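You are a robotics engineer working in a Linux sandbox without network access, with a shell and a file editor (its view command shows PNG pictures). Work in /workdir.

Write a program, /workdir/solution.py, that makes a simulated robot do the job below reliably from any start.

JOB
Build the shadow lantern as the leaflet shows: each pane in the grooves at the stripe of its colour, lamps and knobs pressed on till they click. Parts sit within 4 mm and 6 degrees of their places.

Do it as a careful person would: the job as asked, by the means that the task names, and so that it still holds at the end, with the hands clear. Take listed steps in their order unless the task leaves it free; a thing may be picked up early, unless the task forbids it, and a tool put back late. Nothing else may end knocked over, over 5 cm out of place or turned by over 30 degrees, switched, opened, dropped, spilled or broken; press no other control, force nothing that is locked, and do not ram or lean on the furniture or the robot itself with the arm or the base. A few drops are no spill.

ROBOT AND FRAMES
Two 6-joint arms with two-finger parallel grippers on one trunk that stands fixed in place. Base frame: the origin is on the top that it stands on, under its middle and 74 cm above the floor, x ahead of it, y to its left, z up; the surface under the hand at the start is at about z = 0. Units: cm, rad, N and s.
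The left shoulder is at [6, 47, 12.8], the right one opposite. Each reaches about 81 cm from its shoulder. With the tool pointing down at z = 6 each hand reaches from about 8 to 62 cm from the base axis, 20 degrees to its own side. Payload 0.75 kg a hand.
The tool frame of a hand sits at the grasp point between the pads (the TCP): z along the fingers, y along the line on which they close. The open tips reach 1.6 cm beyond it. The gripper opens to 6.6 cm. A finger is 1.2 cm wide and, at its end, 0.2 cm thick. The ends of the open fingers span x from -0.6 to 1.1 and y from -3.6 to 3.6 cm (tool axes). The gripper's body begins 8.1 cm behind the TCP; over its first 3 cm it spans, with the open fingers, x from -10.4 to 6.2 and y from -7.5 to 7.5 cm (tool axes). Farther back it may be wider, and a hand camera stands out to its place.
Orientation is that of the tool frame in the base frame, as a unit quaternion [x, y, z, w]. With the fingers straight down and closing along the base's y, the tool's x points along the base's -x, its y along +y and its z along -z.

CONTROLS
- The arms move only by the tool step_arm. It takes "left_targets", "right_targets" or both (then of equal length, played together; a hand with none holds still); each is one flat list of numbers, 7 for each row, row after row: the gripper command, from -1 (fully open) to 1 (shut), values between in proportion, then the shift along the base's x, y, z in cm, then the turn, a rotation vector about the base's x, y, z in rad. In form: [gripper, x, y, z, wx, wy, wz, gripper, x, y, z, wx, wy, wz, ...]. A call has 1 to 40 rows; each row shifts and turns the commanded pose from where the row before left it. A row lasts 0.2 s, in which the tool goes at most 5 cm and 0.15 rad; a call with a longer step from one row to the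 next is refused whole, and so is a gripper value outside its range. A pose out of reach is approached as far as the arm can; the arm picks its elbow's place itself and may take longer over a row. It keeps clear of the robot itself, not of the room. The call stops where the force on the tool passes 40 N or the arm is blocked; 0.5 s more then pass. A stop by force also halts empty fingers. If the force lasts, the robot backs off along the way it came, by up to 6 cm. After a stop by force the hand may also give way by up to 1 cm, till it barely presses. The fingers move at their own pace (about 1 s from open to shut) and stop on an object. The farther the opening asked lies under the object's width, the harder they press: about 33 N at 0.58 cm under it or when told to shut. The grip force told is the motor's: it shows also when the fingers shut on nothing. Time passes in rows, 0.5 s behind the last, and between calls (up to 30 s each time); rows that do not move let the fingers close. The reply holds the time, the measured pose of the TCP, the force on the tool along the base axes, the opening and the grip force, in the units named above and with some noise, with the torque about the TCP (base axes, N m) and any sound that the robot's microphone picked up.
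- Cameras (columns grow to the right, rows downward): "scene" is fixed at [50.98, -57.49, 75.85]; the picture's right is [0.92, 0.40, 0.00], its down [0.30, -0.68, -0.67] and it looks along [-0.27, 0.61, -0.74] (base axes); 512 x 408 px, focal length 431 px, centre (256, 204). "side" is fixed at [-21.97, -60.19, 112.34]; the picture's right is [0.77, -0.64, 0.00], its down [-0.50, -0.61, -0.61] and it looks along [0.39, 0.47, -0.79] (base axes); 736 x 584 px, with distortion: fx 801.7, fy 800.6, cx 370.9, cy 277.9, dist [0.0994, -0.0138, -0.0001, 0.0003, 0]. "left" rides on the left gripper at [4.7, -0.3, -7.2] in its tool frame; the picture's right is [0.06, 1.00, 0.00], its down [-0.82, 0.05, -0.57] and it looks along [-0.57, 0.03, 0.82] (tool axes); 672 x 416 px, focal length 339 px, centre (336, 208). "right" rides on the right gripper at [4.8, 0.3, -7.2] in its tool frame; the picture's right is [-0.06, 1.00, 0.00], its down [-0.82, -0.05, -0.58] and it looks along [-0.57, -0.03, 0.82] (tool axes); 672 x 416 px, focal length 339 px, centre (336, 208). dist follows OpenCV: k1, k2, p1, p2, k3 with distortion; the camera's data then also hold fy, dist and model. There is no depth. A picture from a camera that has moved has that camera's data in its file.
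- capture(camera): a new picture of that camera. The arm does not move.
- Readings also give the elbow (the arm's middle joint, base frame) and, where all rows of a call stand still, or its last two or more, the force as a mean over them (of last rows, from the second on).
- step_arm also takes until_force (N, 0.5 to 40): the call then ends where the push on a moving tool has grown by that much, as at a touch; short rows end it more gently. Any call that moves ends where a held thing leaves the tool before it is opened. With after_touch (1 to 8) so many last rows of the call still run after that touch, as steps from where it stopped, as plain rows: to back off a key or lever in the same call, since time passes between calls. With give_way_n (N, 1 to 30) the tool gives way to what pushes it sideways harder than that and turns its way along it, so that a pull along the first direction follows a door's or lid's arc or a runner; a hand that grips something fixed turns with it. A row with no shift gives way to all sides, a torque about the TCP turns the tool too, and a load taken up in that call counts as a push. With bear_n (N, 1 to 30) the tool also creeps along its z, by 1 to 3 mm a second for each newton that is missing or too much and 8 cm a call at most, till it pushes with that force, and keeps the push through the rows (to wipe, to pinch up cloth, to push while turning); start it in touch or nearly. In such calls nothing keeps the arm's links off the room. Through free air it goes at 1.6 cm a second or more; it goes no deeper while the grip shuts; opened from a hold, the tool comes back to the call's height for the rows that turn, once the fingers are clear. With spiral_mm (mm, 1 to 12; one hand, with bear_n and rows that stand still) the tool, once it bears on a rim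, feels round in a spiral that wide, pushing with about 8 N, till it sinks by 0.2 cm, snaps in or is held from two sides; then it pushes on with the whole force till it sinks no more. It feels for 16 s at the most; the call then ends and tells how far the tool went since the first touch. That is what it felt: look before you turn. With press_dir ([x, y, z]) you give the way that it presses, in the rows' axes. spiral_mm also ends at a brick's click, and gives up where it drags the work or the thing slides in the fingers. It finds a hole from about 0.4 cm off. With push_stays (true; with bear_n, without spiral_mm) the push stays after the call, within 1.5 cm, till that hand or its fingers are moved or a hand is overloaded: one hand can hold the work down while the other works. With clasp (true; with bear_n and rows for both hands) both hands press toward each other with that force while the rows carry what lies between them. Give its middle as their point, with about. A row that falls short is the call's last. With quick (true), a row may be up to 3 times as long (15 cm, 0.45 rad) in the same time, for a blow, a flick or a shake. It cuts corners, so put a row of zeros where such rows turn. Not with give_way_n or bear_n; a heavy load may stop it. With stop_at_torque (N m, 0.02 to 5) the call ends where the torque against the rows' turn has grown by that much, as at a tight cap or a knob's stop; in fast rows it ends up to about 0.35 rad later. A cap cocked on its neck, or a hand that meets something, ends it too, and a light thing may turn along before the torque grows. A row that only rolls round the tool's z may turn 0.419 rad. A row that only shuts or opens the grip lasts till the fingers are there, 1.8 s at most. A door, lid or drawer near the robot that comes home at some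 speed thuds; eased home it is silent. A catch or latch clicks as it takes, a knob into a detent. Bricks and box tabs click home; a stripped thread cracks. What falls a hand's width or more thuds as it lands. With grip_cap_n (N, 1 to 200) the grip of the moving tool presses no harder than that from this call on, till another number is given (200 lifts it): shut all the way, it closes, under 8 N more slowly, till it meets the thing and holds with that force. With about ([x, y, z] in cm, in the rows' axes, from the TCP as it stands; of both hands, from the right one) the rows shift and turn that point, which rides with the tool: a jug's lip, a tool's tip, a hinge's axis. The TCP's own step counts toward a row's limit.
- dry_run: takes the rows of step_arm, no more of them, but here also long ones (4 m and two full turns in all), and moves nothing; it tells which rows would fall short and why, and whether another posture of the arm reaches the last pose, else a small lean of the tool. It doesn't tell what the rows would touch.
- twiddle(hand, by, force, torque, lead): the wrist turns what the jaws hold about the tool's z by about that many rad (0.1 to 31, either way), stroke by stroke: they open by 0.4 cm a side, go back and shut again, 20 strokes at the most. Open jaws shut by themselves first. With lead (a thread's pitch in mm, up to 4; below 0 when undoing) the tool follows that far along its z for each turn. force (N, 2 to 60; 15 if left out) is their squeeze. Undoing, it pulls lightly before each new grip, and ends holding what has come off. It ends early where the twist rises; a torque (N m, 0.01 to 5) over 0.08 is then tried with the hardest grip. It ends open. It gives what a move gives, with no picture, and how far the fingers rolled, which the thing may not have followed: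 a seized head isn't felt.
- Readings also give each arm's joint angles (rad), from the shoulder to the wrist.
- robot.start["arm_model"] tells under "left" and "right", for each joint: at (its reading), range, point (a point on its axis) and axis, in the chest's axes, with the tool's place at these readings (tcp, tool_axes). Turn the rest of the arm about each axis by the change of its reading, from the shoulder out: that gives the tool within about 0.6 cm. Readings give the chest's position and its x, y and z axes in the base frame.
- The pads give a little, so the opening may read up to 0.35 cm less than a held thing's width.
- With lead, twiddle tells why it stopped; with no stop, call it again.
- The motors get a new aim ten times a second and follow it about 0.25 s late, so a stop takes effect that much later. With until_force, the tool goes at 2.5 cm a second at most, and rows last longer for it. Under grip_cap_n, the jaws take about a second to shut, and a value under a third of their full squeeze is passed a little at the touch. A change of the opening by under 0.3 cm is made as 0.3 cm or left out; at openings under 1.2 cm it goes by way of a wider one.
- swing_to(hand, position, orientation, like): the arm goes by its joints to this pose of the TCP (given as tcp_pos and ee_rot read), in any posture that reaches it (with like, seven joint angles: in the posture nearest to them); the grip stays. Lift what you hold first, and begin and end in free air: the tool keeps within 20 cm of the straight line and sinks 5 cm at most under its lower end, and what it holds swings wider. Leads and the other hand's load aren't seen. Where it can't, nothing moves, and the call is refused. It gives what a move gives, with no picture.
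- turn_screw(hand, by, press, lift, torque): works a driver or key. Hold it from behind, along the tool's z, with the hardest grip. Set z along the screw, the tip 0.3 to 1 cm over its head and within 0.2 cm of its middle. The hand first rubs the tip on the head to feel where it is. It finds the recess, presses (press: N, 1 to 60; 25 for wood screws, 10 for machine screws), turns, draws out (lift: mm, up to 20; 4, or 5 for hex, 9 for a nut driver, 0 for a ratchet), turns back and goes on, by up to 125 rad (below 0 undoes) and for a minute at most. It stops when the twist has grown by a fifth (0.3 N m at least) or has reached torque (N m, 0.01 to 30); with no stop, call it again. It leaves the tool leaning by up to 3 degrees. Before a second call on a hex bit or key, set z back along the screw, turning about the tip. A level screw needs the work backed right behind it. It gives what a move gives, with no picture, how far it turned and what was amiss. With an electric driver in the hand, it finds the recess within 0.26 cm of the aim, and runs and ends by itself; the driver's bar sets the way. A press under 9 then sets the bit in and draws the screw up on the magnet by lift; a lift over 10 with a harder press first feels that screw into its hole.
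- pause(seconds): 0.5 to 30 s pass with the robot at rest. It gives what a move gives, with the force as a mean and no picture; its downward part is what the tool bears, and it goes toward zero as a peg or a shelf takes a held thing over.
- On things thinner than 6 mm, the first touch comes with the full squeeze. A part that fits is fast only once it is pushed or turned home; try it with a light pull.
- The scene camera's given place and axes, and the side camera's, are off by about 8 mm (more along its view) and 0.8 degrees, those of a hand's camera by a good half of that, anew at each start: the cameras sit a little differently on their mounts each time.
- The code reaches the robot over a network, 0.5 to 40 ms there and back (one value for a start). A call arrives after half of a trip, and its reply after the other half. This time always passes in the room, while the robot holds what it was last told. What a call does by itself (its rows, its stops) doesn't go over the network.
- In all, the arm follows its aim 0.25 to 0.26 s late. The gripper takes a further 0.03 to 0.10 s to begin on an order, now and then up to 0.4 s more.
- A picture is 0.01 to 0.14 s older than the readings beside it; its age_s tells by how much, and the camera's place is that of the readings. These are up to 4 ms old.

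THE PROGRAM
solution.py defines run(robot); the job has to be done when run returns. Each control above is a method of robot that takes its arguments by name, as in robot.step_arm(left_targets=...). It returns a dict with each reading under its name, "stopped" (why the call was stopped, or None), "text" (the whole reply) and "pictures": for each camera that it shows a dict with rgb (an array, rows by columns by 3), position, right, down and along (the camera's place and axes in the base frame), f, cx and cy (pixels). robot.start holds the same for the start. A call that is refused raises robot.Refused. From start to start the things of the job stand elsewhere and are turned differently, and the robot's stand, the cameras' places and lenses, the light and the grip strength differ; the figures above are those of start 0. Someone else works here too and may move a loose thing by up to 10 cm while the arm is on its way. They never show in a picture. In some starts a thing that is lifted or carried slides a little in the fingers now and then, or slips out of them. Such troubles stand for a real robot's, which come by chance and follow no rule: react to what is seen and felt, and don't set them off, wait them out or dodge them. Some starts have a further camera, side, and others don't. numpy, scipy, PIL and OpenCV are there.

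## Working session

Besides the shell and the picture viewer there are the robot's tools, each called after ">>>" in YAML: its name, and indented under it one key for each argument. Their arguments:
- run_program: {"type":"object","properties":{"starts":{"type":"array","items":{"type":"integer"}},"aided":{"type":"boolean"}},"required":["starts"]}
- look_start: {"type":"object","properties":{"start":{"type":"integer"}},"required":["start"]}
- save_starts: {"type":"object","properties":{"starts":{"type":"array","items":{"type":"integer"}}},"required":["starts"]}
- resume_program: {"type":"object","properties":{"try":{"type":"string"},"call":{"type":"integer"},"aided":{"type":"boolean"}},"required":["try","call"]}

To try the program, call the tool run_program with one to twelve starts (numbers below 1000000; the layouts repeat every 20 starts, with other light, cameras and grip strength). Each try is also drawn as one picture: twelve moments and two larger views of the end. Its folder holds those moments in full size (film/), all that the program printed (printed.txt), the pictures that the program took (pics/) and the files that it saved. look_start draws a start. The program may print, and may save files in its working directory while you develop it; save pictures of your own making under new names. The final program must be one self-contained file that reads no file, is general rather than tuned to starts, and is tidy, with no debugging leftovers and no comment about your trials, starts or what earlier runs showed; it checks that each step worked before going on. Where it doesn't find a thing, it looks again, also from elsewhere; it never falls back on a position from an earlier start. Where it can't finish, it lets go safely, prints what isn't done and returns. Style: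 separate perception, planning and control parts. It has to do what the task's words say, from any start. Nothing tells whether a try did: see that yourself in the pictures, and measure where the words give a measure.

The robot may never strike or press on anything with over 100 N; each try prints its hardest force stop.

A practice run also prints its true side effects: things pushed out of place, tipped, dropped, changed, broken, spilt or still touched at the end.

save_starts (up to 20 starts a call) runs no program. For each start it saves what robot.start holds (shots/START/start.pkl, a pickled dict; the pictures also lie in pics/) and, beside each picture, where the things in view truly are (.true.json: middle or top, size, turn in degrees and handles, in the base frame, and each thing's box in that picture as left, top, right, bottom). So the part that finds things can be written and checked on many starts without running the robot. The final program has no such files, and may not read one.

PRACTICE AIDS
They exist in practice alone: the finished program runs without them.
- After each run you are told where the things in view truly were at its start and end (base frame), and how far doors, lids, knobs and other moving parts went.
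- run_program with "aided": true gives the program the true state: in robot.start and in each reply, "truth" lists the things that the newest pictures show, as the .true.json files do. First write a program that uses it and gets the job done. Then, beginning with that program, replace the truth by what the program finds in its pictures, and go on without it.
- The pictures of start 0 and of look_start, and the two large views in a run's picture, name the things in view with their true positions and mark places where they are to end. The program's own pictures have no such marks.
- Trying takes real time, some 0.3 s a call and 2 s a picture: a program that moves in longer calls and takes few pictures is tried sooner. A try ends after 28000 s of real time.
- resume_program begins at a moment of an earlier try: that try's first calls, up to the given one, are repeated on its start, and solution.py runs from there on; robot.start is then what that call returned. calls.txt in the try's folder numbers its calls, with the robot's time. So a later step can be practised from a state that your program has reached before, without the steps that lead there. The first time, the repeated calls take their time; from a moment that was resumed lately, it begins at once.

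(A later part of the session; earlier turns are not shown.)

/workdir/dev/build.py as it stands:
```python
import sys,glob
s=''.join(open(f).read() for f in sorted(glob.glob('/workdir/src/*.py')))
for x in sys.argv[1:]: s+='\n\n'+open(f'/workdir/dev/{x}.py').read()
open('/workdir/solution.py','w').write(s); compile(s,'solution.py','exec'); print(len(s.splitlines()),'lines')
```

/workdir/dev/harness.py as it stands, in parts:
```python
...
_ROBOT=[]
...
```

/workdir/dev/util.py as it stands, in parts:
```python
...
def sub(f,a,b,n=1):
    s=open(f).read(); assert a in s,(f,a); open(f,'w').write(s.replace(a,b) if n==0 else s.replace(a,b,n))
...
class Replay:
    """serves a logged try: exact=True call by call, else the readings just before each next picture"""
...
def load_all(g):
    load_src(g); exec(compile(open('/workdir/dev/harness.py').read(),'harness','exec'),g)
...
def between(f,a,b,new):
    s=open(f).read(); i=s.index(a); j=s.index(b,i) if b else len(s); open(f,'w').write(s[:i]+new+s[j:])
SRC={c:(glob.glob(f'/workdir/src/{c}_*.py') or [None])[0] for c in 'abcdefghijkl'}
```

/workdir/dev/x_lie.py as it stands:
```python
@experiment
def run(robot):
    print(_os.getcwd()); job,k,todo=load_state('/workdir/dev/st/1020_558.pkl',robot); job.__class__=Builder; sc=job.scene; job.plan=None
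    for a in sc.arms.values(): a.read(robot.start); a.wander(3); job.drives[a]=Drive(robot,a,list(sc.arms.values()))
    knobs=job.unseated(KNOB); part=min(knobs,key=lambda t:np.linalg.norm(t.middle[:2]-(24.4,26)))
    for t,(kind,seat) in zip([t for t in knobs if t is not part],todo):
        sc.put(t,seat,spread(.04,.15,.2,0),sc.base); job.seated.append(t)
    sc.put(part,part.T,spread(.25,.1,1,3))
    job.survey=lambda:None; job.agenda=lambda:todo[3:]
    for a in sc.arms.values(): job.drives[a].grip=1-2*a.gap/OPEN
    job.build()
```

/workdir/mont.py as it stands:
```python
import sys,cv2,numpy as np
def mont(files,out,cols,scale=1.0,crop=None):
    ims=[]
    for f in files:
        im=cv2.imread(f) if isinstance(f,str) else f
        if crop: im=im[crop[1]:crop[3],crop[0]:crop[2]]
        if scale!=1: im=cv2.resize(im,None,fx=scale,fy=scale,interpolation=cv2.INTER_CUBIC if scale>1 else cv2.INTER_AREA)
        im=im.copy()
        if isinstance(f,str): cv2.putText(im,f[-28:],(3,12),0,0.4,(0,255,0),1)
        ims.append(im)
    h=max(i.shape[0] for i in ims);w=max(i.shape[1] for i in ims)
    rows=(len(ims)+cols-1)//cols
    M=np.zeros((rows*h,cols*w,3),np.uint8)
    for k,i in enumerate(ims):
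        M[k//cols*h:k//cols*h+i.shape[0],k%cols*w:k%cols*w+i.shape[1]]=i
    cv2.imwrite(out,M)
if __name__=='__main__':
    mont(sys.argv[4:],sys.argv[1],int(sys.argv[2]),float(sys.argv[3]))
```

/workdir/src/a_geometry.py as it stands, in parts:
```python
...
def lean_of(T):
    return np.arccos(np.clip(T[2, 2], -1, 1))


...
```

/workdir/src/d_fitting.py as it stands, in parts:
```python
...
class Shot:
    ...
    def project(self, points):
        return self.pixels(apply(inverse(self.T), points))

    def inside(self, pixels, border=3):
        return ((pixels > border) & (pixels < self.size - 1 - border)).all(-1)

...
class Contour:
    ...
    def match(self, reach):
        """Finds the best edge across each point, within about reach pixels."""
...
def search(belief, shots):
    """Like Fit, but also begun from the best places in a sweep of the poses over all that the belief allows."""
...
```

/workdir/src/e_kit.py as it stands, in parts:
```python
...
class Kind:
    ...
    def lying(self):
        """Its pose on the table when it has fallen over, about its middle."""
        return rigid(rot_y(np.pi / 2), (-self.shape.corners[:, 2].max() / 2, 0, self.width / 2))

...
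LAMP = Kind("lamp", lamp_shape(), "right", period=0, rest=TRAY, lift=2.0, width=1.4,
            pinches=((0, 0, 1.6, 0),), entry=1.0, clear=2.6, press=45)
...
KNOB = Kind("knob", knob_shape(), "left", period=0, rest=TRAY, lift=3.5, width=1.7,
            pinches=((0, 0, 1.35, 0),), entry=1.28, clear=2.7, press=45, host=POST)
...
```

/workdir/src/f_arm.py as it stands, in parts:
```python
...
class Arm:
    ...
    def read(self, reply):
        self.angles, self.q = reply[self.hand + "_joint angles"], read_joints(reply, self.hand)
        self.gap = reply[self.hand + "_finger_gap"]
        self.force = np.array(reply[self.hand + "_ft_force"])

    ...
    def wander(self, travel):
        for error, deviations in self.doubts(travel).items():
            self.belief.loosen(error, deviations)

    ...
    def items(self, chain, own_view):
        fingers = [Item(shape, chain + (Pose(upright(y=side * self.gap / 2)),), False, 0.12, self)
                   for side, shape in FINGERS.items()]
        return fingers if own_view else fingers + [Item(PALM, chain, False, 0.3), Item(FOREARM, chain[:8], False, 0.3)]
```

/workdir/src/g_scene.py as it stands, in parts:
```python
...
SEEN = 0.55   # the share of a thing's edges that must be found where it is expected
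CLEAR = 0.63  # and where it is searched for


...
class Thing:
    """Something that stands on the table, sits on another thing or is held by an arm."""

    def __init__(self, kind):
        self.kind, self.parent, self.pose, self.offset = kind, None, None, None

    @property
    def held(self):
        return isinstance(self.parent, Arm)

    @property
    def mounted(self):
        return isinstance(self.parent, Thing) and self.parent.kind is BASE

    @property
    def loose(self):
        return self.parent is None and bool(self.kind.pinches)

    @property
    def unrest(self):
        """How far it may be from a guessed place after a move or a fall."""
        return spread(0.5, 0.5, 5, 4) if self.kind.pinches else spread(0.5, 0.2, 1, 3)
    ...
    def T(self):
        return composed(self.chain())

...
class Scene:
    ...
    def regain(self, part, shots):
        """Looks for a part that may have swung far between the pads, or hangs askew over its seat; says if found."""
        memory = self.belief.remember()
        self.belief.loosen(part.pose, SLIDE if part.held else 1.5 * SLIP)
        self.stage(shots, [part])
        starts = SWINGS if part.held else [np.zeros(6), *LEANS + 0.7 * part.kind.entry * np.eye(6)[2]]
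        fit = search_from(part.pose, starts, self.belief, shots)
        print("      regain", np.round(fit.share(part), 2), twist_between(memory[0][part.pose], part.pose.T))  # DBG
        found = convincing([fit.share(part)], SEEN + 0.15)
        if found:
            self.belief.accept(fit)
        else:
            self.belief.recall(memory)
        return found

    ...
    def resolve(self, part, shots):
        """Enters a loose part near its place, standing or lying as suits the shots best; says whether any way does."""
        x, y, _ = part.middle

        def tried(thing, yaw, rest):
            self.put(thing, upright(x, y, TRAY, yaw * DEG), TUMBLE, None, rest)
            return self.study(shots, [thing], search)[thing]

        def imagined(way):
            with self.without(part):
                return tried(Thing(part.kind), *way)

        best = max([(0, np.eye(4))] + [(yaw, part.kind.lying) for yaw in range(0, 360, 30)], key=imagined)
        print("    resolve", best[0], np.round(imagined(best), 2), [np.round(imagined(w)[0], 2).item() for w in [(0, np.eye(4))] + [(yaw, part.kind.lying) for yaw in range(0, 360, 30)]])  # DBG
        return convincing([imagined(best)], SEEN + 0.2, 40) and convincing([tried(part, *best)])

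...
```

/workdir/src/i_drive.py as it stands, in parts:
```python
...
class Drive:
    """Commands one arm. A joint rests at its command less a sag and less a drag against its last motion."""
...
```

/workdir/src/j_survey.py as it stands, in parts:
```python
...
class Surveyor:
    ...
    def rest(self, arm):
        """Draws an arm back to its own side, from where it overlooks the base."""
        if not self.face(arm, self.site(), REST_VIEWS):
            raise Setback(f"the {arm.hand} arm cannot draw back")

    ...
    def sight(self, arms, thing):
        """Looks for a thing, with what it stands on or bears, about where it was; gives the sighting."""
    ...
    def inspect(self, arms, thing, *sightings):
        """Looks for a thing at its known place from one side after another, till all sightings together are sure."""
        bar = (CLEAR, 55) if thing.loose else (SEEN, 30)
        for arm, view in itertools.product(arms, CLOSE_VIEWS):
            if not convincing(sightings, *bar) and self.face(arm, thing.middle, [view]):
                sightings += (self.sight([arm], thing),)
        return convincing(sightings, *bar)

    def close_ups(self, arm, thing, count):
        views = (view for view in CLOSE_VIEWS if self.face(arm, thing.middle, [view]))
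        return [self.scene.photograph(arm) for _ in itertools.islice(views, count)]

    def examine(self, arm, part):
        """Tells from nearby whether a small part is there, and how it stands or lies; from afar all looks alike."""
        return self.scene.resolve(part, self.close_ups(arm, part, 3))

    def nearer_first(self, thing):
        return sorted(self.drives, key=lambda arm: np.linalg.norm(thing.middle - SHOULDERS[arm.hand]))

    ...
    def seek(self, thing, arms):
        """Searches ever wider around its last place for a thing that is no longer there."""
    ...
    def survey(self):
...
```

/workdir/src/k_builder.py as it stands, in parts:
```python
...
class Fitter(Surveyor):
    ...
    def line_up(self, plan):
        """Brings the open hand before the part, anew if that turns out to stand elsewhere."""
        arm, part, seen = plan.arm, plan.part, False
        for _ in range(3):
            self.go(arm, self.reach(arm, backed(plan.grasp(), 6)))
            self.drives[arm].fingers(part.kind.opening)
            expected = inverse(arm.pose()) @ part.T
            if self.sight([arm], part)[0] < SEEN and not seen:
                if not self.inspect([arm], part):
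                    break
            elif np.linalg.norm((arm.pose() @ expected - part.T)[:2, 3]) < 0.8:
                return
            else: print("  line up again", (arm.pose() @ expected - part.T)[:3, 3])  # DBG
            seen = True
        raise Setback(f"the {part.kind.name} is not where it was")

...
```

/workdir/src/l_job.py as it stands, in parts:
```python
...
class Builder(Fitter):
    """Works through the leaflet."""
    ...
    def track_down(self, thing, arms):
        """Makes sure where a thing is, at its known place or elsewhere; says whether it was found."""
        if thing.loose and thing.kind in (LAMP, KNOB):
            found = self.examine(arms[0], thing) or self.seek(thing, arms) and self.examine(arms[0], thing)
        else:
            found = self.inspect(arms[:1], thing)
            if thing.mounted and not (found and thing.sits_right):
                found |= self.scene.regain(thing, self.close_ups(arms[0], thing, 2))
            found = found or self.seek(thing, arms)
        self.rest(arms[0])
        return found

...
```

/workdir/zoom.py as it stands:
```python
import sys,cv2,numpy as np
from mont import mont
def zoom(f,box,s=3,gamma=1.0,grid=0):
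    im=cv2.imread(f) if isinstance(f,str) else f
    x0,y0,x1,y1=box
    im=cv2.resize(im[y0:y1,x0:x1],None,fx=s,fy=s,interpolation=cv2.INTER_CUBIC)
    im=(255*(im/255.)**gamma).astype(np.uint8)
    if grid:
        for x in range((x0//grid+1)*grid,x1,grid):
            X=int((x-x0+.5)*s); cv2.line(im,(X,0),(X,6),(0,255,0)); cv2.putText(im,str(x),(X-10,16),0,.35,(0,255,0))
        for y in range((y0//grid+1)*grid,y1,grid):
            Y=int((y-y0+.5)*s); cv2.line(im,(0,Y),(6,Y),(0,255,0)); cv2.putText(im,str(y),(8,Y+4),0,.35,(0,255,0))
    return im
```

View /workdir/v/a.png

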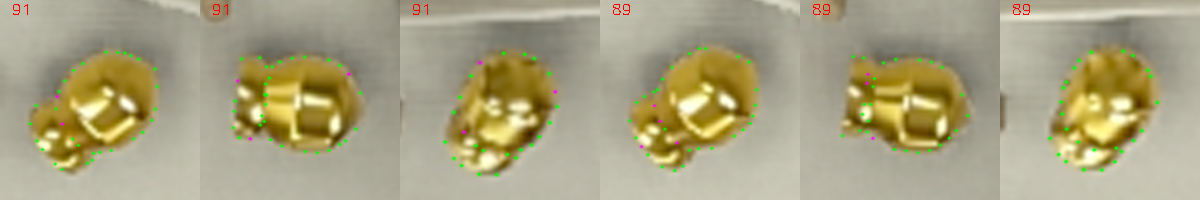

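```bash
cd /workdir; cat > /tmp/pa.py <<'EOF'
from util import *
g=SRC['g']
sub(g,'''CLEAR = 0.63  # and where it is searched for
''','''CLEAR = 0.63  # where it is searched for
SURE = 0.7    # and where many poses of it are tried
''')
sub(g,'SEEN + 0.2, 40','SURE, 40'); sub(g,'SEEN + 0.15','SURE')
EOF
dev/p /tmp/pa.py; ls -d runs/0[45]*/log.pkl | tr '\n' ' '
cat > dev/q12.py <<'EOF'
from util import *
import io,contextlib
load_all(globals())
def follow(s,path,pace=0): s.arm.q=path[-1]
Drive.follow=follow
for run in sys.argv[1:]:
    rb=Replay(run); rb.first=rb.n=0; _ROBOT[:]=[rb]; job=Builder(rb); sc=job.scene; taken=[]; ph=sc.photograph
    sc.photograph=lambda arm:(taken.append(ph(arm)),taken[-1])[1]
    try:
        with contextlib.redirect_stdout(io.StringIO()): job.survey()
    except AssertionError as e: print(run,e); continue
    for a in sc.arms.values(): a.wander(3)
    for part in [t for t in sc.things if t.kind in (LAMP,KNOB)][:4]:
        shots=sorted((s for s in taken if s.arm.hand==part.kind.hand and s.inside(s.project(part.middle),20)),key=lambda s:np.linalg.norm(s.T[:3,3]-part.middle))[:3]
        m=part.middle; print(run,part.kind.name,len(shots),end=''); ok=sc.resolve(part,shots); print('      ',ok,(part.middle-m).round(2),round(np.degrees(lean_of(part.T))))
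EOF
```

```text
runs/041_start711/log.pkl runs/041_start803/log.pkl runs/041_start806/log.pkl runs/041_start809/log.pkl runs/041_start814/log.pkl runs/041_start818/log.pkl runs/041_start831/log.pkl runs/041_start851/log.pkl runs/049_start1002/log.pkl runs/049_start1005/log.pkl runs/049_start1007/log.pkl runs/049_start1009/log.pkl runs/049_start1011/log.pkl runs/049_start1012/log.pkl runs/049_start1015/log.pkl runs/049_start1019/log.pkl runs/049_start929/log.pkl runs/049_start931/log.pkl runs/050_start711/log.pkl runs/050_start931/log.pkl runs/051_start931/log.pkl runs/052_start931/log.pkl runs/053_start931/log.pkl runs/055_start1020/log.pkl runs/055_start1024/log.pkl runs/056_start1020/log.pkl 
```

```bash
cd /workdir; (dev/p dev/q12.py 055_start1024 049_start1002 049_start1005 049_start1007 > /tmp/o1.txt 2>&1 &  dev/p dev/q12.py 049_start1009 049_start1011 049_start1012 049_start1015 > /tmp/o2.txt 2>&1; wait); cat /tmp/o1.txt /tmp/o2.txt | sed 's/ \+/ /g' | paste - - | cut -c1-220
```

```text
Still running in the background as job /tmp/bash_jobs.1000/609a88610c23 (pid 13951).
```

```bash
cat /tmp/bash_jobs.1000/609a88610c23/stdout
```

```text
055_start1024 lamp 3 resolve 0 [ 0.96 72. ] [0.96, 0.37, 0.28, 0.44, 0.48, 0.45, 0.43, 0.45, 0.4, 0.54, 0.54, 0.48, 0.33]	 True [ 0.09 0.06 -0.01] 0
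055_start1024 lamp 3 resolve 0 [ 0.9 90. ] [0.9, 0.38, 0.31, 0.27, 0.31, 0.39, 0.35, 0.37, 0.39, 0.29, 0.34, 0.46, 0.39]	 True [ 0.01 -0.01 -0.02] 0
055_start1024 knob 3 resolve 0 [ 0.95 77. ] [0.95, 0.5, 0.56, 0.61, 0.58, 0.64, 0.62, 0.57, 0.49, 0.71, 0.59, 0.61, 0.59]	 True [-0. 0.02 0.01] 1
055_start1024 knob 3 resolve 0 [ 0.96 74. ] [0.96, 0.53, 0.59, 0.55, 0.57, 0.57, 0.6, 0.52, 0.59, 0.62, 0.67, 0.6, 0.54]	 True [-0.01 0.05 0.01] 1
049_start1002 lamp 3 resolve 0 [ 0.97 73. ] [0.97, 0.45, 0.37, 0.45, 0.44, 0.29, 0.45, 0.45, 0.47, 0.43, 0.55, 0.54, 0.43]	 True [ 0.07 0.06 -0.02] 0
049_start1002 lamp 3 resolve 0 [ 0.98 62. ] [0.98, 0.46, 0.34, 0.35, 0.3, 0.31, 0.28, 0.36, 0.52, 0.39, 0.37, 0.39, 0.37]	 True [ 0.02 0. -0.01] 0
049_start1002 knob 3 resolve 0 [ 0.97 74. ] [0.97, 0.55, 0.56, 0.57, 0.59, 0.62, 0.6, 0.54, 0.56, 0.59, 0.61, 0.51, 0.52]	 True [-0.08 0.05 -0.01] 1
049_start1002 knob 3 resolve 0 [ 0.96 73. ] [0.96, 0.53, 0.56, 0.61, 0.58, 0.62, 0.64, 0.51, 0.61, 0.68, 0.55, 0.61, 0.53]	 True [-0.05 0.04 0.02] 1
049_start1005 lamp 3 resolve 0 [ 1. 74.] [1.0, 0.39, 0.42, 0.5, 0.41, 0.27, 0.53, 0.45, 0.35, 0.52, 0.57, 0.55, 0.39]	 True [ 0.07 0.06 -0.01] 0
049_start1005 lamp 3 resolve 0 [ 0.93 81. ] [0.93, 0.37, 0.41, 0.3, 0.37, 0.35, 0.31, 0.44, 0.38, 0.34, 0.4, 0.44, 0.45]	 True [-0.01 -0.01 0.01] 0
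049_start1005 knob 3 resolve 0 [ 0.94 72. ] [0.94, 0.58, 0.61, 0.69, 0.64, 0.68, 0.63, 0.54, 0.6, 0.7, 0.57, 0.67, 0.56]	 True [0.06 0.06 0.05] 0
049_start1005 knob 3 resolve 0 [ 0.94 80. ] [0.94, 0.46, 0.61, 0.55, 0.52, 0.63, 0.63, 0.55, 0.56, 0.6, 0.66, 0.59, 0.63]	 True [ 0.04 0.06 -0.01] 1
049_start1007 lamp 3 resolve 0 [ 0.97 72. ] [0.97, 0.41, 0.32, 0.49, 0.47, 0.43, 0.45, 0.45, 0.46, 0.52, 0.52, 0.57, 0.31]	 True [ 0.07 0.04 -0.02] 0
049_start1007 lamp 3 resolve 0 [ 0.87 72. ] [0.87, 0.31, 0.3, 0.25, 0.37, 0.33, 0.26, 0.36, 0.47, 0.34, 0.44, 0.29, 0.29]	 True [-0.06 -0.04 0.01] 0
049_start1007 knob 3 resolve 0 [ 0.96 75. ] [0.96, 0.6, 0.53, 0.55, 0.62, 0.62, 0.53, 0.58, 0.57, 0.59, 0.57, 0.63, 0.55]	 True [-0.07 0. -0.01] 1
049_start1007 knob 3 resolve 0 [ 0.93 84. ] [0.93, 0.62, 0.51, 0.54, 0.61, 0.62, 0.48, 0.5, 0.53, 0.52, 0.61, 0.68, 0.48]	 True [-0.03 0.01 -0.01] 1
049_start1009 lamp 3 resolve 0 [ 1. 79.] [1.0, 0.37, 0.33, 0.39, 0.31, 0.33, 0.39, 0.38, 0.36, 0.42, 0.36, 0.4, 0.38]	 True [ 0.08 0.06 -0.01] 0
049_start1009 lamp 3 resolve 0 [ 0.96 82. ] [0.96, 0.37, 0.35, 0.34, 0.34, 0.38, 0.4, 0.36, 0.39, 0.35, 0.39, 0.43, 0.53]	 True [-0. -0.03 -0.02] 0
049_start1009 knob 3 resolve 0 [ 0.94 78. ] [0.94, 0.48, 0.47, 0.61, 0.54, 0.57, 0.54, 0.57, 0.54, 0.54, 0.58, 0.47, 0.47]	 True [ 0.06 -0.1 -0.04] 1
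049_start1009 knob 3 resolve 0 [ 0.99 76. ] [0.99, 0.57, 0.62, 0.63, 0.62, 0.68, 0.57, 0.52, 0.57, 0.74, 0.69, 0.67, 0.54]	 True [0. 0.02 0.02] 1
049_start1011 lamp 3 resolve 0 [ 0.87 82. ] [0.87, 0.41, 0.48, 0.35, 0.29, 0.34, 0.27, 0.46, 0.47, 0.41, 0.39, 0.5, 0.44]	 True [-0.03 -0.02 0. ] 0
049_start1011 lamp 3 resolve 0 [ 0.9 46. ] [0.9, 0.49, 0.38, 0.34, 0.49, 0.36, 0.44, 0.47, 0.46, 0.38, 0.54, 0.57, 0.56]	 True [-0.1 -0.08 0.04] 1
049_start1011 knob 3 resolve 0 [ 0.96 77. ] [0.96, 0.58, 0.51, 0.62, 0.59, 0.6, 0.61, 0.52, 0.51, 0.51, 0.6, 0.66, 0.57]	 True [-0.02 -0.01 -0. ] 0
049_start1011 knob 3 resolve 0 [ 0.89 70. ] [0.89, 0.52, 0.54, 0.5, 0.57, 0.58, 0.57, 0.61, 0.54, 0.55, 0.62, 0.58, 0.59]	 True [-0.02 0.02 0. ] 1
049_start1012 lamp 3 resolve 0 [ 0.96 81. ] [0.96, 0.44, 0.38, 0.34, 0.35, 0.32, 0.4, 0.36, 0.31, 0.3, 0.43, 0.44, 0.41]	 True [-0.01 0.01 -0. ] 0
049_start1012 lamp 3 resolve 0 [ 0.93 74. ] [0.93, 0.41, 0.4, 0.32, 0.33, 0.3, 0.33, 0.41, 0.42, 0.38, 0.37, 0.39, 0.31]	 True [-0.03 0. -0.01] 0
049_start1012 knob 3 resolve 0 [ 0.97 77. ] [0.97, 0.55, 0.52, 0.63, 0.54, 0.62, 0.54, 0.48, 0.6, 0.6, 0.59, 0.62, 0.55]	 True [0.05 0.04 0.02] 1
049_start1012 knob 3 resolve 0 [ 0.93 75. ] [0.93, 0.47, 0.5, 0.57, 0.58, 0.57, 0.55, 0.51, 0.5, 0.58, 0.56, 0.58, 0.59]	 True [0.02 0.08 0.03] 1
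049_start1015 lamp 3 resolve 0 [ 0.97 72. ] [0.97, 0.42, 0.4, 0.45, 0.49, 0.41, 0.5, 0.42, 0.47, 0.57, 0.49, 0.53, 0.39]	 True [ 0.07 0.02 -0.02] 0
049_start1015 lamp 3 resolve 0 [ 0.98 82. ] [0.98, 0.38, 0.4, 0.32, 0.36, 0.29, 0.38, 0.35, 0.33, 0.33, 0.42, 0.41, 0.37]	 True [ 0.06 0.03 -0.01] 1
049_start1015 knob 3 resolve 0 [ 0.95 73. ] [0.95, 0.61, 0.59, 0.64, 0.57, 0.62, 0.63, 0.5, 0.48, 0.69, 0.58, 0.6, 0.57]	 True [0.04 0.04 0.04] 1
049_start1015 knob 3 resolve 0 [ 0.96 72. ] [0.96, 0.62, 0.53, 0.59, 0.56, 0.57, 0.58, 0.5, 0.54, 0.56, 0.59, 0.56, 0.6]	 True [-0.01 0.07 0.02] 1
```

```bash
cd /workdir; sed -i 's/    job.survey=lambda:None; job.agenda=lambda:todo\[3:\]/    Builder.survey=lambda s:None; Builder.agenda=lambda s:todo[3:]/' dev/x_lie.py; python3 dev/build.py harness x_lie
```

```text
2500 lines
```

>>> resume_program:
  try: "054_start1020"
  call: 847
  aided: true

```text
start 1020: the program ran to its end; ended at 1833 s after 70 calls; force stops 0; side effects: none; picture: runs/057_start1020/film.png
truly, at the start (base frame, cm): lantern base middle [31.1, -4.4, 1.9], turned 171.0 degrees; bamboo spindle middle [37.0, -34.5, 7.2], turned -90.0 degrees; picture drum middle [28.0, -34.5, 3.9], turned -90.0 degrees; vane wheel middle [19.0, -33.5, 1.7], turned -90.0 degrees; lantern post middle [39.5, 25.0, 8.2], turned -90.0 degrees; lantern post middle [39.5, 20.0, 8.2], turned -90.0 degrees; lantern post middle [39.5, 15.0, 8.2], turned -90.0 degrees; lantern post middle [39.5, 10.0, 8.2], turned -90.0 degrees; red lantern pane middle [24.9, -23.0, 6.1], turned -90.0 degrees; yellow lantern pane middle [29.9, -23.0, 6.1], turned -90.0 degrees; red lantern pane middle [34.9, -23.0, 6.1], turned -90.0 degrees; yellow lantern pane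 middle [39.9, -23.0, 6.1], turned -90.0 degrees; lantern top frame middle [24.5, 12.8, 1.6], turned -90.0 degrees; little lamp middle [18.0, -19.0, 1.8], turned -90.0 degrees; little lamp middle [18.0, -23.5, 1.8], turned -90.0 degrees; gold knob middle [18.5, 26.0, 1.7], turned -90.0 degrees
truly, at the end (base frame, cm): lantern base middle [31.1, -4.4, 1.9], turned 171.0 degrees; bamboo spindle middle [31.1, -4.4, 7.1], turned -36.0 degrees; picture drum middle [31.1, -4.4, 8.5], turned -59.0 degrees; vane wheel middle [31.1, -4.4, 12.5], turned 0.0 degrees; lantern post middle [27.1, 1.2, 8.1], turned 171.0 degrees; lantern post middle [36.8, -0.4, 8.1], turned -99.0 degrees; lantern post middle [25.5, -8.5, 8.1], turned -99.0 degrees; lantern post middle [35.1, -10.0, 8.1], turned 171.0 degrees; red lantern pane middle [32.0, 0.4, 7.8], turned 171.0 degrees; yellow lantern pane middle [36.0, -5.3, 7.8], turned -100.0 degrees; red lantern pane middle [30.4, -9.3, 7.8], turned 171.0 degrees; yellow lantern pane middle [26.3, -3.7, 7.8], turned -100.0 degrees; lantern top frame middle [31.1, -4.5, 13.8], turned -99.0 degrees; gold knob middle [25.5, -8.5, 15.5], turned -100.0 degrees; gold knob middle [36.8, -0.4, 15.5], turned -23.0 degrees; gold knob middle [27.1, 1.1, 15.5], turned -105.0 degrees
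time 181.26668286323547
```

```bash
cd /workdir; sed 's/ \+/ /g' runs/057_start1020/out.txt | cut -c1-200 | head -70; cat dev/ends.py
```

```text
/workdir/runs/057_start1020
knob left tilt 0 cost 1.3 [ 4.91 -4.91 14.22]
 jump! 10/10 spot left knob [[0.56, 41.0]] [25.505 26.265 1.631]
 line up again [-2.222 -0.472 -0.187]
 jump 0/10 spot left knob [[0.56, 42.0]] [25.609 26.239 1.626]
 grasp error [ 0. 0.046 -0.007 0. 0.001 0.004] gap 2.28 error [-0.034 0.03 -0.004 0.001 -0.001 0.003]
 grasp error [-0.05 0.078 -0.136 -0.001 0.002 -0.005] gap 2.18 error [-0.053 0.051 -0.143 0.001 0.001 -0.004]
Setback: the fingers missed the knob.
!! the fingers missed the knob call 16
 jump -1/57 jump -1/57 spot right base [[1.0, 156.0], [0.94, 16.0], [0.0, 0.0], [1.0, 110.0], [0.48, 7.0], [1.0, 7.0], [0.0, 0.0], [0.86, 73.0], [0.0, 0.0], [0.0, 0.0], [0.84, 99.0], [0.79, 67.0], [0.
 jump 1/53 spot left base [[1.0, 147.0], [1.0, 58.0], [0.0, 0.0], [0.0, 0.0], [1.0, 39.0], [0.0, 0.0], [0.0, 0.0], [0.75, 27.0], [0.0, 0.0], [0.0, 0.0], [0.0, 0.0], [0.63, 82.0], [0.96, 67.0], [0.97, 
 resolve 90 [ 0.94 86. ] [0.56, 0.44, 0.74, 0.83, 0.94, 0.59, 0.56, 0.54, 0.56, 0.71, 0.73, 0.48, 0.53]
knob left tilt 50 cost 4.5 [ 4.91 -4.91 14.22]
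 spot left knob [[0.9, 48.0]] [26.281 26.326 1.193]
 grasp error [ 0.041 -0.01 0.036 0.001 0.002 -0. ] gap 1.5 error [ 0.018 0.02 0.004 -0.001 0.002 0.001]
 jump 0/47 jump -2/44 jump -1/37 spot right base [[0.97, 116.0], [0.0, 0.0], [1.0, 6.0], [1.0, 61.0], [0.73, 15.0], [1.0, 4.0], [0.0, 0.0], [0.88, 26.0], [0.0, 0.0], [0.0, 0.0], [0.75, 89.0], [0.5, 11
 jump 4/9 look left [[0.69, 38.0], [0.0, 0.0], [1.0, 14.0]] doubt 0.255 grip [ 0.031 0.007 0.049 0.001 -0.004 -0.001] off [ 2.6 2.7 14. 8.8 1.3 -2.4]
 jump 4/9 look left [[0.71, 38.0], [0.0, 0.0], [1.0, 15.0]] doubt 0.201 grip [ 0.03 0.008 0.053 0.002 -0.007 -0.003] off [ 0. -0. 11.2 -0.3 1.2 3. ]
 look right [[0.89, 28.0], [0.0, 0.0], [0.84, 67.0]] doubt 0.054 grip [ 0.031 0.008 0.051 0.002 -0.007 -0.003] off [-0. 0.3 11.8 -5. 1.9 5.7]
 look right [[0.9, 29.0], [0.0, 0.0], [0.89, 19.0]] doubt 0.042 grip [ 0.03 0.008 0.051 0.002 -0.007 -0.002] off [ 0.1 0.7 11.8 -3.4 0.5 5.6]
 == over call 51 clock 1798.5 true [([27.1, 1.3, 17.9], [16.7, 19.2], -105.0, 1)] mine [26.963 1.297 17.781] base [([31.1, -4.4, 1.9], 171.0)] [31.051 -4.38 -0.141] drag [4. 9. 8. 4. 3. 2.]
 peck 0 [-0. -0.] hover [-0. 0.3 1.1]
 sink 0.22 [ 0.7 -0.1 -3.6 -2.2 -1.3 2.7] F 0.2
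 sink 0.66 [ 0.7 -0.2 -7. -2. -2.7 1.2] F -0.1
 sink 1.12 [ 1.4 -0.4 -11.6 -4.8 -4.4 5.4] F 2.3
 sink 1.53 [ 1.2 -1. -11.7 -8.5 -5. 3. ] F 2.0
 sink 1.68 [ 1.3 -1.5 -11.9 -12.8 -6.3 2.8] F 5.8
 push 10 [ 1.4 -1.5 -12. -12.5 -6.3 2.9] F [-1.5 2.7 10.2]
 push 15 [ 1.7 -1.3 -12.2 -11. -9.3 1.6] F [ 0. -0.1 16.1]
 push 20 [ 2. -1.3 -12.5 -10.5 -6.4 6.5] F [-0.5 1.3 20.3]
 text ['heard: snap']
 push 25 [ 1.4 -0.7 -13.5 -7.1 -8.5 0.4] F [-0.6 0.8 24. ]
 jump -2/46 jump -2/46 spot left right knob [[0.0, 0.0], [1.0, 16.0], [0.58, 12.0], [1.0, 14.0], [0.75, 9.0], [0.62, 8.0], [0.0, 0.0], [0.91, 66.0], [0.0, 0.0], [0.0, 0.0], [0.0, 4.0], [0.0, 0.0], [0.
 confirm [ 0.85 78. ] [ 0.005 0.02 -0.002 0. 0. -0. ]
 == done call 67 clock 1820.4 true [([27.1, 1.1, 15.5], [14.2, 16.7], -105.0, 0)] mine [27.004 1.236 15.315] base [([31.1, -4.4, 1.9], 171.0)] [31.061 -4.346 -0.141] drag [ 4. 13. 5. 3. 4. 2.]
The lantern is built.
from util import *
ims=[]
for d in sorted(glob.glob(f'/workdir/runs/{sys.argv[1]}_*')):
    f=sorted(glob.glob(d+'/film/*.png'))[-1]; im=cv2.imread(f); h,w=im.shape[:2]
    im=cv2.resize(im[int(h*.14):int(h*.86),int(w*.2):int(w*.9)],(440,360),interpolation=cv2.INTER_CUBIC); cv2.putText(im,d[-3:],(5,20),0,.7,(255,255,255),2); ims.append(im)
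mont(ims,'v/a.png',4)
```

View /workdir/runs/057_start1020/film.png

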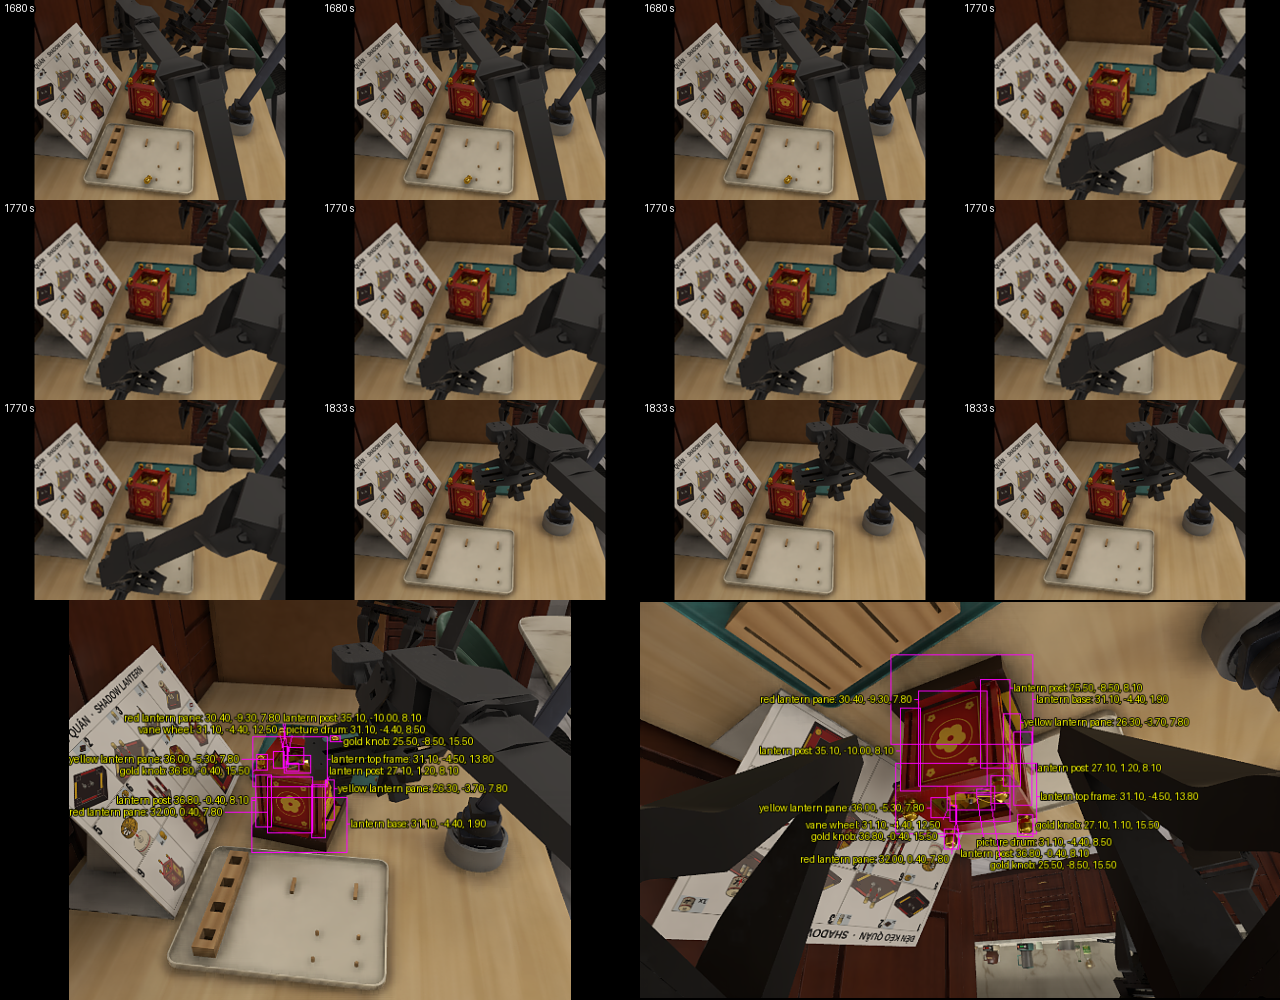

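```bash
cd /workdir; cat > dev/q13.py <<'EOF'
import re,glob,sys,numpy as np,collections
D=collections.defaultdict(list)
for f in sorted(glob.glob('/workdir/runs/0[3-5]*/out.txt')):
    L=open(f).read().split('\n')
    for i,l in enumerate(L[:-1]):
        m=re.match(r'(lamp|knob|vane wheel|picture drum|drum|top frame) (left|right) tilt',l)
        n=re.search(r'spot \w+ [a-z ]+ \[\[([\d.]+), ([\d.]+)\]\]',L[i+1])
        if m and n and 'FAULT' not in L[i-1]: D[m[1]].append((float(n[1]),float(n[2]),f.split('/')[-2]))
for k,v in D.items():
    v.sort(); print(k,len(v),np.percentile([x[0] for x in v],[1,5,25,50]).round(2),v[:7])
EOF
dev/p dev/q13.py
```

```text
lamp 136 [0.93 0.95 0.98 0.98] [(0.04, 50.0, '033_start615'), (0.93, 44.0, '030_start417'), (0.93, 45.0, '041_start814'), (0.93, 46.0, '030_start416'), (0.93, 46.0, '032_start508'), (0.95, 43.0, '049_start1007'), (0.95, 44.0, '030_start403')]
drum 65 [0.9  0.93 0.95 0.96] [(0.89, 205.0, '030_start414'), (0.91, 176.0, '049_start929'), (0.92, 185.0, '030_start417'), (0.93, 186.0, '032_start508'), (0.93, 186.0, '032_start519'), (0.93, 193.0, '033_start615'), (0.94, 128.0, '037_start650')]
vane wheel 74 [0.76 0.79 0.82 0.87] [(0.71, 110.0, '030_start418'), (0.78, 111.0, '032_start514'), (0.78, 145.0, '055_start1024'), (0.79, 108.0, '032_start517'), (0.79, 109.0, '032_start510'), (0.79, 110.0, '030_start414'), (0.8, 110.0, '032_start505')]
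top frame 65 [0.92 0.92 0.95 0.97] [(0.92, 176.0, '049_start1012'), (0.92, 196.0, '032_start505'), (0.92, 206.0, '030_start416'), (0.92, 217.0, '030_start407'), (0.92, 233.0, '032_start516'), (0.93, 185.0, '034_start704'), (0.93, 189.0, '049_start1015')]
knob 256 [0.36 0.55 0.83 0.86] [(0.09, 43.0, '035_start637'), (0.15, 46.0, '033_start615'), (0.35, 51.0, '030_start417'), (0.37, 44.0, '056_start1020'), (0.43, 47.0, '030_start417'), (0.43, 51.0, '030_start417'), (0.45, 44.0, '033_start612')]
```

```bash
cd /workdir; cat >> dev/q13.py <<'EOF'
print(D['knob'][:40])
EOF
dev/p dev/q13.py | tail -1; grep -A4 "^knob left" runs/030_start417/out.txt | sed 's/ \+/ /g' | cut -c1-170 | head -24
```

```text
[(0.09, 43.0, '035_start637'), (0.15, 46.0, '033_start615'), (0.35, 51.0, '030_start417'), (0.37, 44.0, '056_start1020'), (0.43, 47.0, '030_start417'), (0.43, 51.0, '030_start417'), (0.45, 44.0, '033_start612'), (0.47, 47.0, '056_start1020'), (0.47, 50.0, '030_start417'), (0.48, 51.0, '030_start416'), (0.49, 49.0, '030_start416'), (0.49, 52.0, '030_start417'), (0.51, 52.0, '030_start417'), (0.56, 41.0, '057_start1020'), (0.71, 45.0, '049_start1012'), (0.75, 44.0, '041_start814'), (0.76, 45.0, '033_start615'), (0.76, 45.0, '037_start650'), (0.77, 43.0, '049_start931'), (0.77, 44.0, '034_start701'), (0.77, 44.0, '036_start646'), (0.78, 45.0, '032_start503'), (0.78, 47.0, '030_start402'), (0.79, 43.0, '041_start711'), (0.79, 48.0, '030_start418'), (0.79, 51.0, '030_start413'), (0.8, 44.0, '030_start418'), (0.8, 44.0, '032_start505'), (0.8, 44.0, '032_start508'), (0.8, 44.0, '032_start511'), (0.8, 44.0, '034_start702'), (0.8, 44.0, '037_start653'), (0.8, 45.0, '030_start417'), (0.8, 45.0, '032_start514'), (0.8, 45.0, '034_start707'), (0.8, 45.0, '035_start630'), (0.8, 46.0, '030_start413'),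 (0.8, 46.0, '030_start417'), (0.8, 46.0, '037_start651'), (0.8, 46.0, '041_start851')]
knob left tilt 5 cost 1.5 [-4.91 -4.91 14.22]
 spot left knob [[0.83, 47.0]] [20.578 31.557 1.607]
 grasp error [ 0.013 0.032 -0.037 -0. 0.005 -0.003] gap 1.51 error [-0.028 0.032 -0.07 0. 0.002 -0.003]
 spot right base [[0.98, 117.0], [1.0, 63.0], [0.69, 13.0], [0.71, 7.0], [1.0, 5.0], [0.0, 0.0], [0.0, 0.0], [0.75, 25.0], [0.0, 0.0], [0.0, 0.0], [0.97, 76.0], [0.72, 12
 jump 45.0 43.2 look left [[0.97, 28.0], [1.0, 10.0], [1.0, 10.0]] doubt 0.066 grip [ 0.084 0.009 0.063 0.001 -0.001 -0. ] off [ 8.1 -5.6 14.9 4.1 0.9 -6.3]
--
knob left tilt 5 cost 1.5 [-4.91 4.91 14.22]
 spot left knob [[0.8, 46.0]] [20.68 26.949 1.618]
 grasp error [-0.137 -0.003 -0.104 -0.001 -0.001 0.003] gap 1.54 error [-0.133 0.087 -0.105 -0.002 -0.001 0. ]
 spot right base [[0.97, 117.0], [1.0, 63.0], [0.77, 13.0], [0.83, 6.0], [0.95, 6.0], [0.75, 4.0], [0.0, 0.0], [0.71, 25.0], [0.0, 0.0], [0.0, 0.0], [0.98, 69.0], [0.75, 
 jump 36.9 37.3 look left [[0.97, 29.0], [0.0, 0.0], [1.0, 10.0]] doubt 0.062 grip [ 0.198 0.014 0.108 0.001 0.01 -0. ] off [ 5.3 -3. 15.1 13.5 4. -1.7]
--
knob left tilt 0 cost 1.3 [ 4.91 -4.91 14.22]
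 spot left knob [[0.8, 45.0]] [14.69 27.098 1.607]
 grasp error [ 0.164 -0.085 0.021 0.002 0.003 0.004] gap 1.51 error [ 0.158 -0.088 -0.002 0.002 0.001 -0.001]
 spot right base [[0.98, 116.0], [1.0, 63.0], [0.79, 14.0], [0.0, 0.0], [0.83, 6.0], [0.0, 0.0], [0.0, 0.0], [0.88, 26.0], [0.0, 0.0], [0.0, 0.0], [0.99, 70.0], [0.73, 11
 jump 68.8 65.4 look left [[0.95, 27.0], [1.0, 27.0], [0.9, 22.0]] doubt 0.062 grip [-0.08 0.009 0.025 -0.001 0.003 -0. ] off [ 2.5 -3.4 14.6 7. 7. -3. ]
--
knob left tilt 25 cost 2.3 [ 4.91 4.91 14.22]
 spot left knob [[0.47, 50.0]] [46.739 -2.207 1.641]
 spot left knob [[0.48, 32.0]] [46.739 -2.207 1.641]
 spot left knob [[0.53, 30.0]] [46.739 -2.207 1.641]
 spot left knob [[0.7, 25.0]] [46.51 -2.595 1.652]
--
```

```bash
cd /workdir; cat > /tmp/pa.py <<'EOF'
from util import *
g,j,k,l=(SRC[c] for c in 'gjkl')
sub(g,'''    @property
    def unrest(self):
''','''    @property
    def small(self):
        """Whether it is a loose part that looks much the same from afar, standing or lying."""
        return self.loose and self.kind in (LAMP, KNOB)

    @property
    def unrest(self):
''')
between(j,'''    def examine(self''','''    def nearer_first''','''    def verify(self, arm, thing):
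        """Says whether a thing is at its known place; of a small part it also learns how it stands or lies."""
        return self.scene.resolve(thing, self.close_ups(arm, thing, 3)) if thing.small else self.inspect([arm], thing)

''')
sub(k,'''        arm, part, seen = plan.arm, plan.part, False
''','''        arm, part, axis, seen = plan.arm, plan.part, plan.part.T[:3, 2], False
''')
sub(k,'''            if self.sight([arm], part)[0] < SEEN and not seen:
                if not self.inspect([arm], part):
''','''            if self.sight([arm], part)[0] < (CLEAR if part.small else SEEN) and not seen:
                if not self.verify(arm, part) or part.T[:3, 2] @ axis < 0.9:
''')
between(l,'''        if thing.loose and thing.kind in (LAMP, KNOB):
''','''        self.rest(arms[0])
''','''        found = self.verify(arms[0], thing)
        if thing.mounted and not (found and thing.sits_right):
            found |= self.scene.regain(thing, self.close_ups(arms[0], thing, 2))
        if not found:
            found = self.seek(thing, arms)
            if found and thing.small:
                self.verify(arms[0], thing)
''')
EOF
dev/p /tmp/pa.py; diff -ru src_old9 src | grep -v '^ ' | cut -c1-170
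```

```text
diff -ru src_old9/d_fitting.py src/d_fitting.py
--- src_old9/d_fitting.py	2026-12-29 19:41:39.685533426 +0000
+++ src/d_fitting.py	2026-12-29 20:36:26.501889516 +0000
@@ -281,9 +281,9 @@
-    def share_beyond(self, pose):
-        """The same for all that moves with a pose."""
-        return self.share(*[contour.item.owner for contour in self.contours if pose in contour.item.chain])
+    def share_beyond(self, poses):
+        """The same for all that moves with these poses."""
+        return self.share(*[contour.item.owner for contour in self.contours if set(poses) & set(contour.item.chain)])
@@ -329,19 +329,20 @@
-    """Like search, but where the shots speak for it, poses may have jumped: each by its deviations in jumps.
+    """Like search, but where the shots speak for it, there may have been jumps: each maps poses to their deviations.
-    for pose, deviations in jumps.items():
-        share, points = best.share_beyond(pose)
+    for jump in jumps:
+        share, points = best.share_beyond(jump)
-        belief.loosen(pose, deviations)
+        for pose, deviations in jump.items():
+            belief.loosen(pose, deviations)
-        share, points_then = jumped.share_beyond(pose)
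+        share, points_then = jumped.share_beyond(jump)
diff -ru src_old9/f_arm.py src/f_arm.py
--- src_old9/f_arm.py	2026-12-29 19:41:39.685613316 +0000
+++ src/f_arm.py	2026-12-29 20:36:26.502091926 +0000
@@ -114,9 +114,13 @@
+    def doubts(self, travel):
+        """How far each link's error may change over a travel of so many radians."""
+        return dict(zip(self.errors, WANDER * np.sqrt(travel) * LINK_ERRORS))
+
-        for error, deviations in zip(self.errors, LINK_ERRORS):
-            self.belief.loosen(error, WANDER * np.sqrt(travel) * deviations)
+        for error, deviations in self.doubts(travel).items():
+            self.belief.loosen(error, deviations)
diff -ru src_old9/g_scene.py src/g_scene.py
--- src_old9/g_scene.py	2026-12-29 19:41:39.685626376 +0000
+++ src/g_scene.py	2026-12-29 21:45:13.251671503 +0000
@@ -10,13 +10,15 @@
+TUMBLE = spread(0.8, 0.2, 2, 12)                        # how far a fallen part may lie from a guess
-CLEAR = 0.63  # and where it is searched for
+CLEAR = 0.63  # where it is searched for
+SURE = 0.7    # and where many poses of it are tried
@@ -54,6 +56,11 @@
+    def small(self):
+        """Whether it is a loose part that looks much the same from afar, standing or lying."""
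+        return self.loose and self.kind in (LAMP, KNOB)
+
+    @property
@@ -171,7 +178,7 @@
-        found = convincing([fit.share(part)], SEEN + 0.15)
+        found = convincing([fit.share(part)], SURE)
@@ -228,6 +235,22 @@
+    def resolve(self, part, shots):
+        """Enters a loose part near its place, standing or lying as suits the shots best; says whether any way does."""
+        x, y, _ = part.middle
+
+        def tried(thing, yaw, rest):
+            self.put(thing, upright(x, y, TRAY, yaw * DEG), TUMBLE, None, rest)
+            return self.study(shots, [thing], search)[thing]
+
+        def imagined(way):
+            with self.without(part):
+                return tried(Thing(part.kind), *way)
+
+        best = max([(0, np.eye(4))] + [(yaw, part.kind.lying) for yaw in range(0, 360, 30)], key=imagined)
+        print("    resolve", best[0], np.round(imagined(best), 2), [np.round(imagined(w)[0], 2).item() for w in [(0, np.eye(4))] + [(yaw, part.kind.lying) for yaw in ran
+        return convincing([imagined(best)], SURE, 40) and convincing([tried(part, *best)])
+
diff -ru src_old9/h_planning.py src/h_planning.py
--- src_old9/h_planning.py	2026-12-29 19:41:39.685642076 +0000
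+++ src/h_planning.py	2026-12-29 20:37:49.987393930 +0000
@@ -136,7 +136,7 @@
-    origin: np.ndarray = None  # the part's pose when it was taken
+    taken: tuple = ()  # the arm's posture at the grasp, and the part's pose in the tool's frame just before
@@ -146,6 +146,12 @@
+    def origin(self):
+        """The part's pose before it was taken, by all that is now known of the arm."""
+        posture, place = self.taken
+        return self.arm.pose(posture) @ place
+
+    @property
diff -ru src_old9/j_survey.py src/j_survey.py
--- src_old9/j_survey.py	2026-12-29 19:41:39.685585376 +0000
+++ src/j_survey.py	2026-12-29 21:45:13.252256613 +0000
@@ -68,8 +68,8 @@
-        method = partial(search_with_jumps, {thing.pose: SLIP, root.pose: SHOVE})
-        found = scene.study([scene.photograph(arm) for arm in arms], group, method)
+        jumps = [{root.pose: SHOVE}] if thing is root else [{thing.pose: SLIP}, {root.pose: SHOVE}]
+        found = scene.study([scene.photograph(arm) for arm in arms], group, partial(search_with_jumps, jumps))
@@ -85,6 +85,14 @@
+    def close_ups(self, arm, thing, count):
+        views = (view for view in CLOSE_VIEWS if self.face(arm, thing.middle, [view]))
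+        return [self.scene.photograph(arm) for _ in itertools.islice(views, count)]
+
+    def verify(self, arm, thing):
+        """Says whether a thing is at its known place; of a small part it also learns how it stands or lies."""
+        return self.scene.resolve(thing, self.close_ups(arm, thing, 3)) if thing.small else self.inspect([arm], thing)
+
diff -ru src_old9/k_builder.py src/k_builder.py
--- src_old9/k_builder.py	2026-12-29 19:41:39.685557896 +0000
+++ src/k_builder.py	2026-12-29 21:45:13.252607753 +0000
@@ -36,13 +36,13 @@
-        arm, part, seen = plan.arm, plan.part, False
+        arm, part, axis, seen = plan.arm, plan.part, plan.part.T[:3, 2], False
-            if self.sight([arm], part)[0] < SEEN and not seen:
-                if not self.inspect([arm], part):
+            if self.sight([arm], part)[0] < (CLEAR if part.small else SEEN) and not seen:
+                if not self.verify(arm, part) or part.T[:3, 2] @ axis < 0.9:
@@ -77,7 +77,7 @@
-        plan.origin = plan.part.T @ upright(yaw=plan.turn)
+        plan.taken = plan.arm.q, inverse(plan.arm.pose()) @ plan.part.T @ upright(yaw=plan.turn)
@@ -99,7 +99,9 @@
-        found = scene.study(shots, subjects, partial(search_with_jumps, {part.pose: SLIDE, scene.base.pose: SHOVE}))
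+        astray = plan.arm.doubts(3) if scene.other(plan.arm) in arms else {}
+        jumps = [{part.pose: SLIDE, **astray}, {scene.base.pose: SHOVE}]
+        found = scene.study(shots, subjects, partial(search_with_jumps, jumps))
diff -ru src_old9/l_job.py src/l_job.py
--- src_old9/l_job.py	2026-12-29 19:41:39.685690456 +0000
+++ src/l_job.py	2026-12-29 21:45:13.252898713 +0000
@@ -100,12 +100,13 @@
-        found = self.inspect(arms[:1], thing)
+        found = self.verify(arms[0], thing)
-            views = (view for view in CLOSE_VIEWS if self.face(arms[0], thing.middle, [view]))
-            shots = [self.scene.photograph(arms[0]) for _ in itertools.islice(views, 2)]
-            found |= self.scene.regain(thing, shots)
-        found = found or self.seek(thing, arms)
+            found |= self.scene.regain(thing, self.close_ups(arms[0], thing, 2))
+        if not found:
+            found = self.seek(thing, arms)
+            if found and thing.small:
+                self.verify(arms[0], thing)
@@ -124,6 +125,7 @@
+        self.sight([scene.other(free[0])], scene.base)
```

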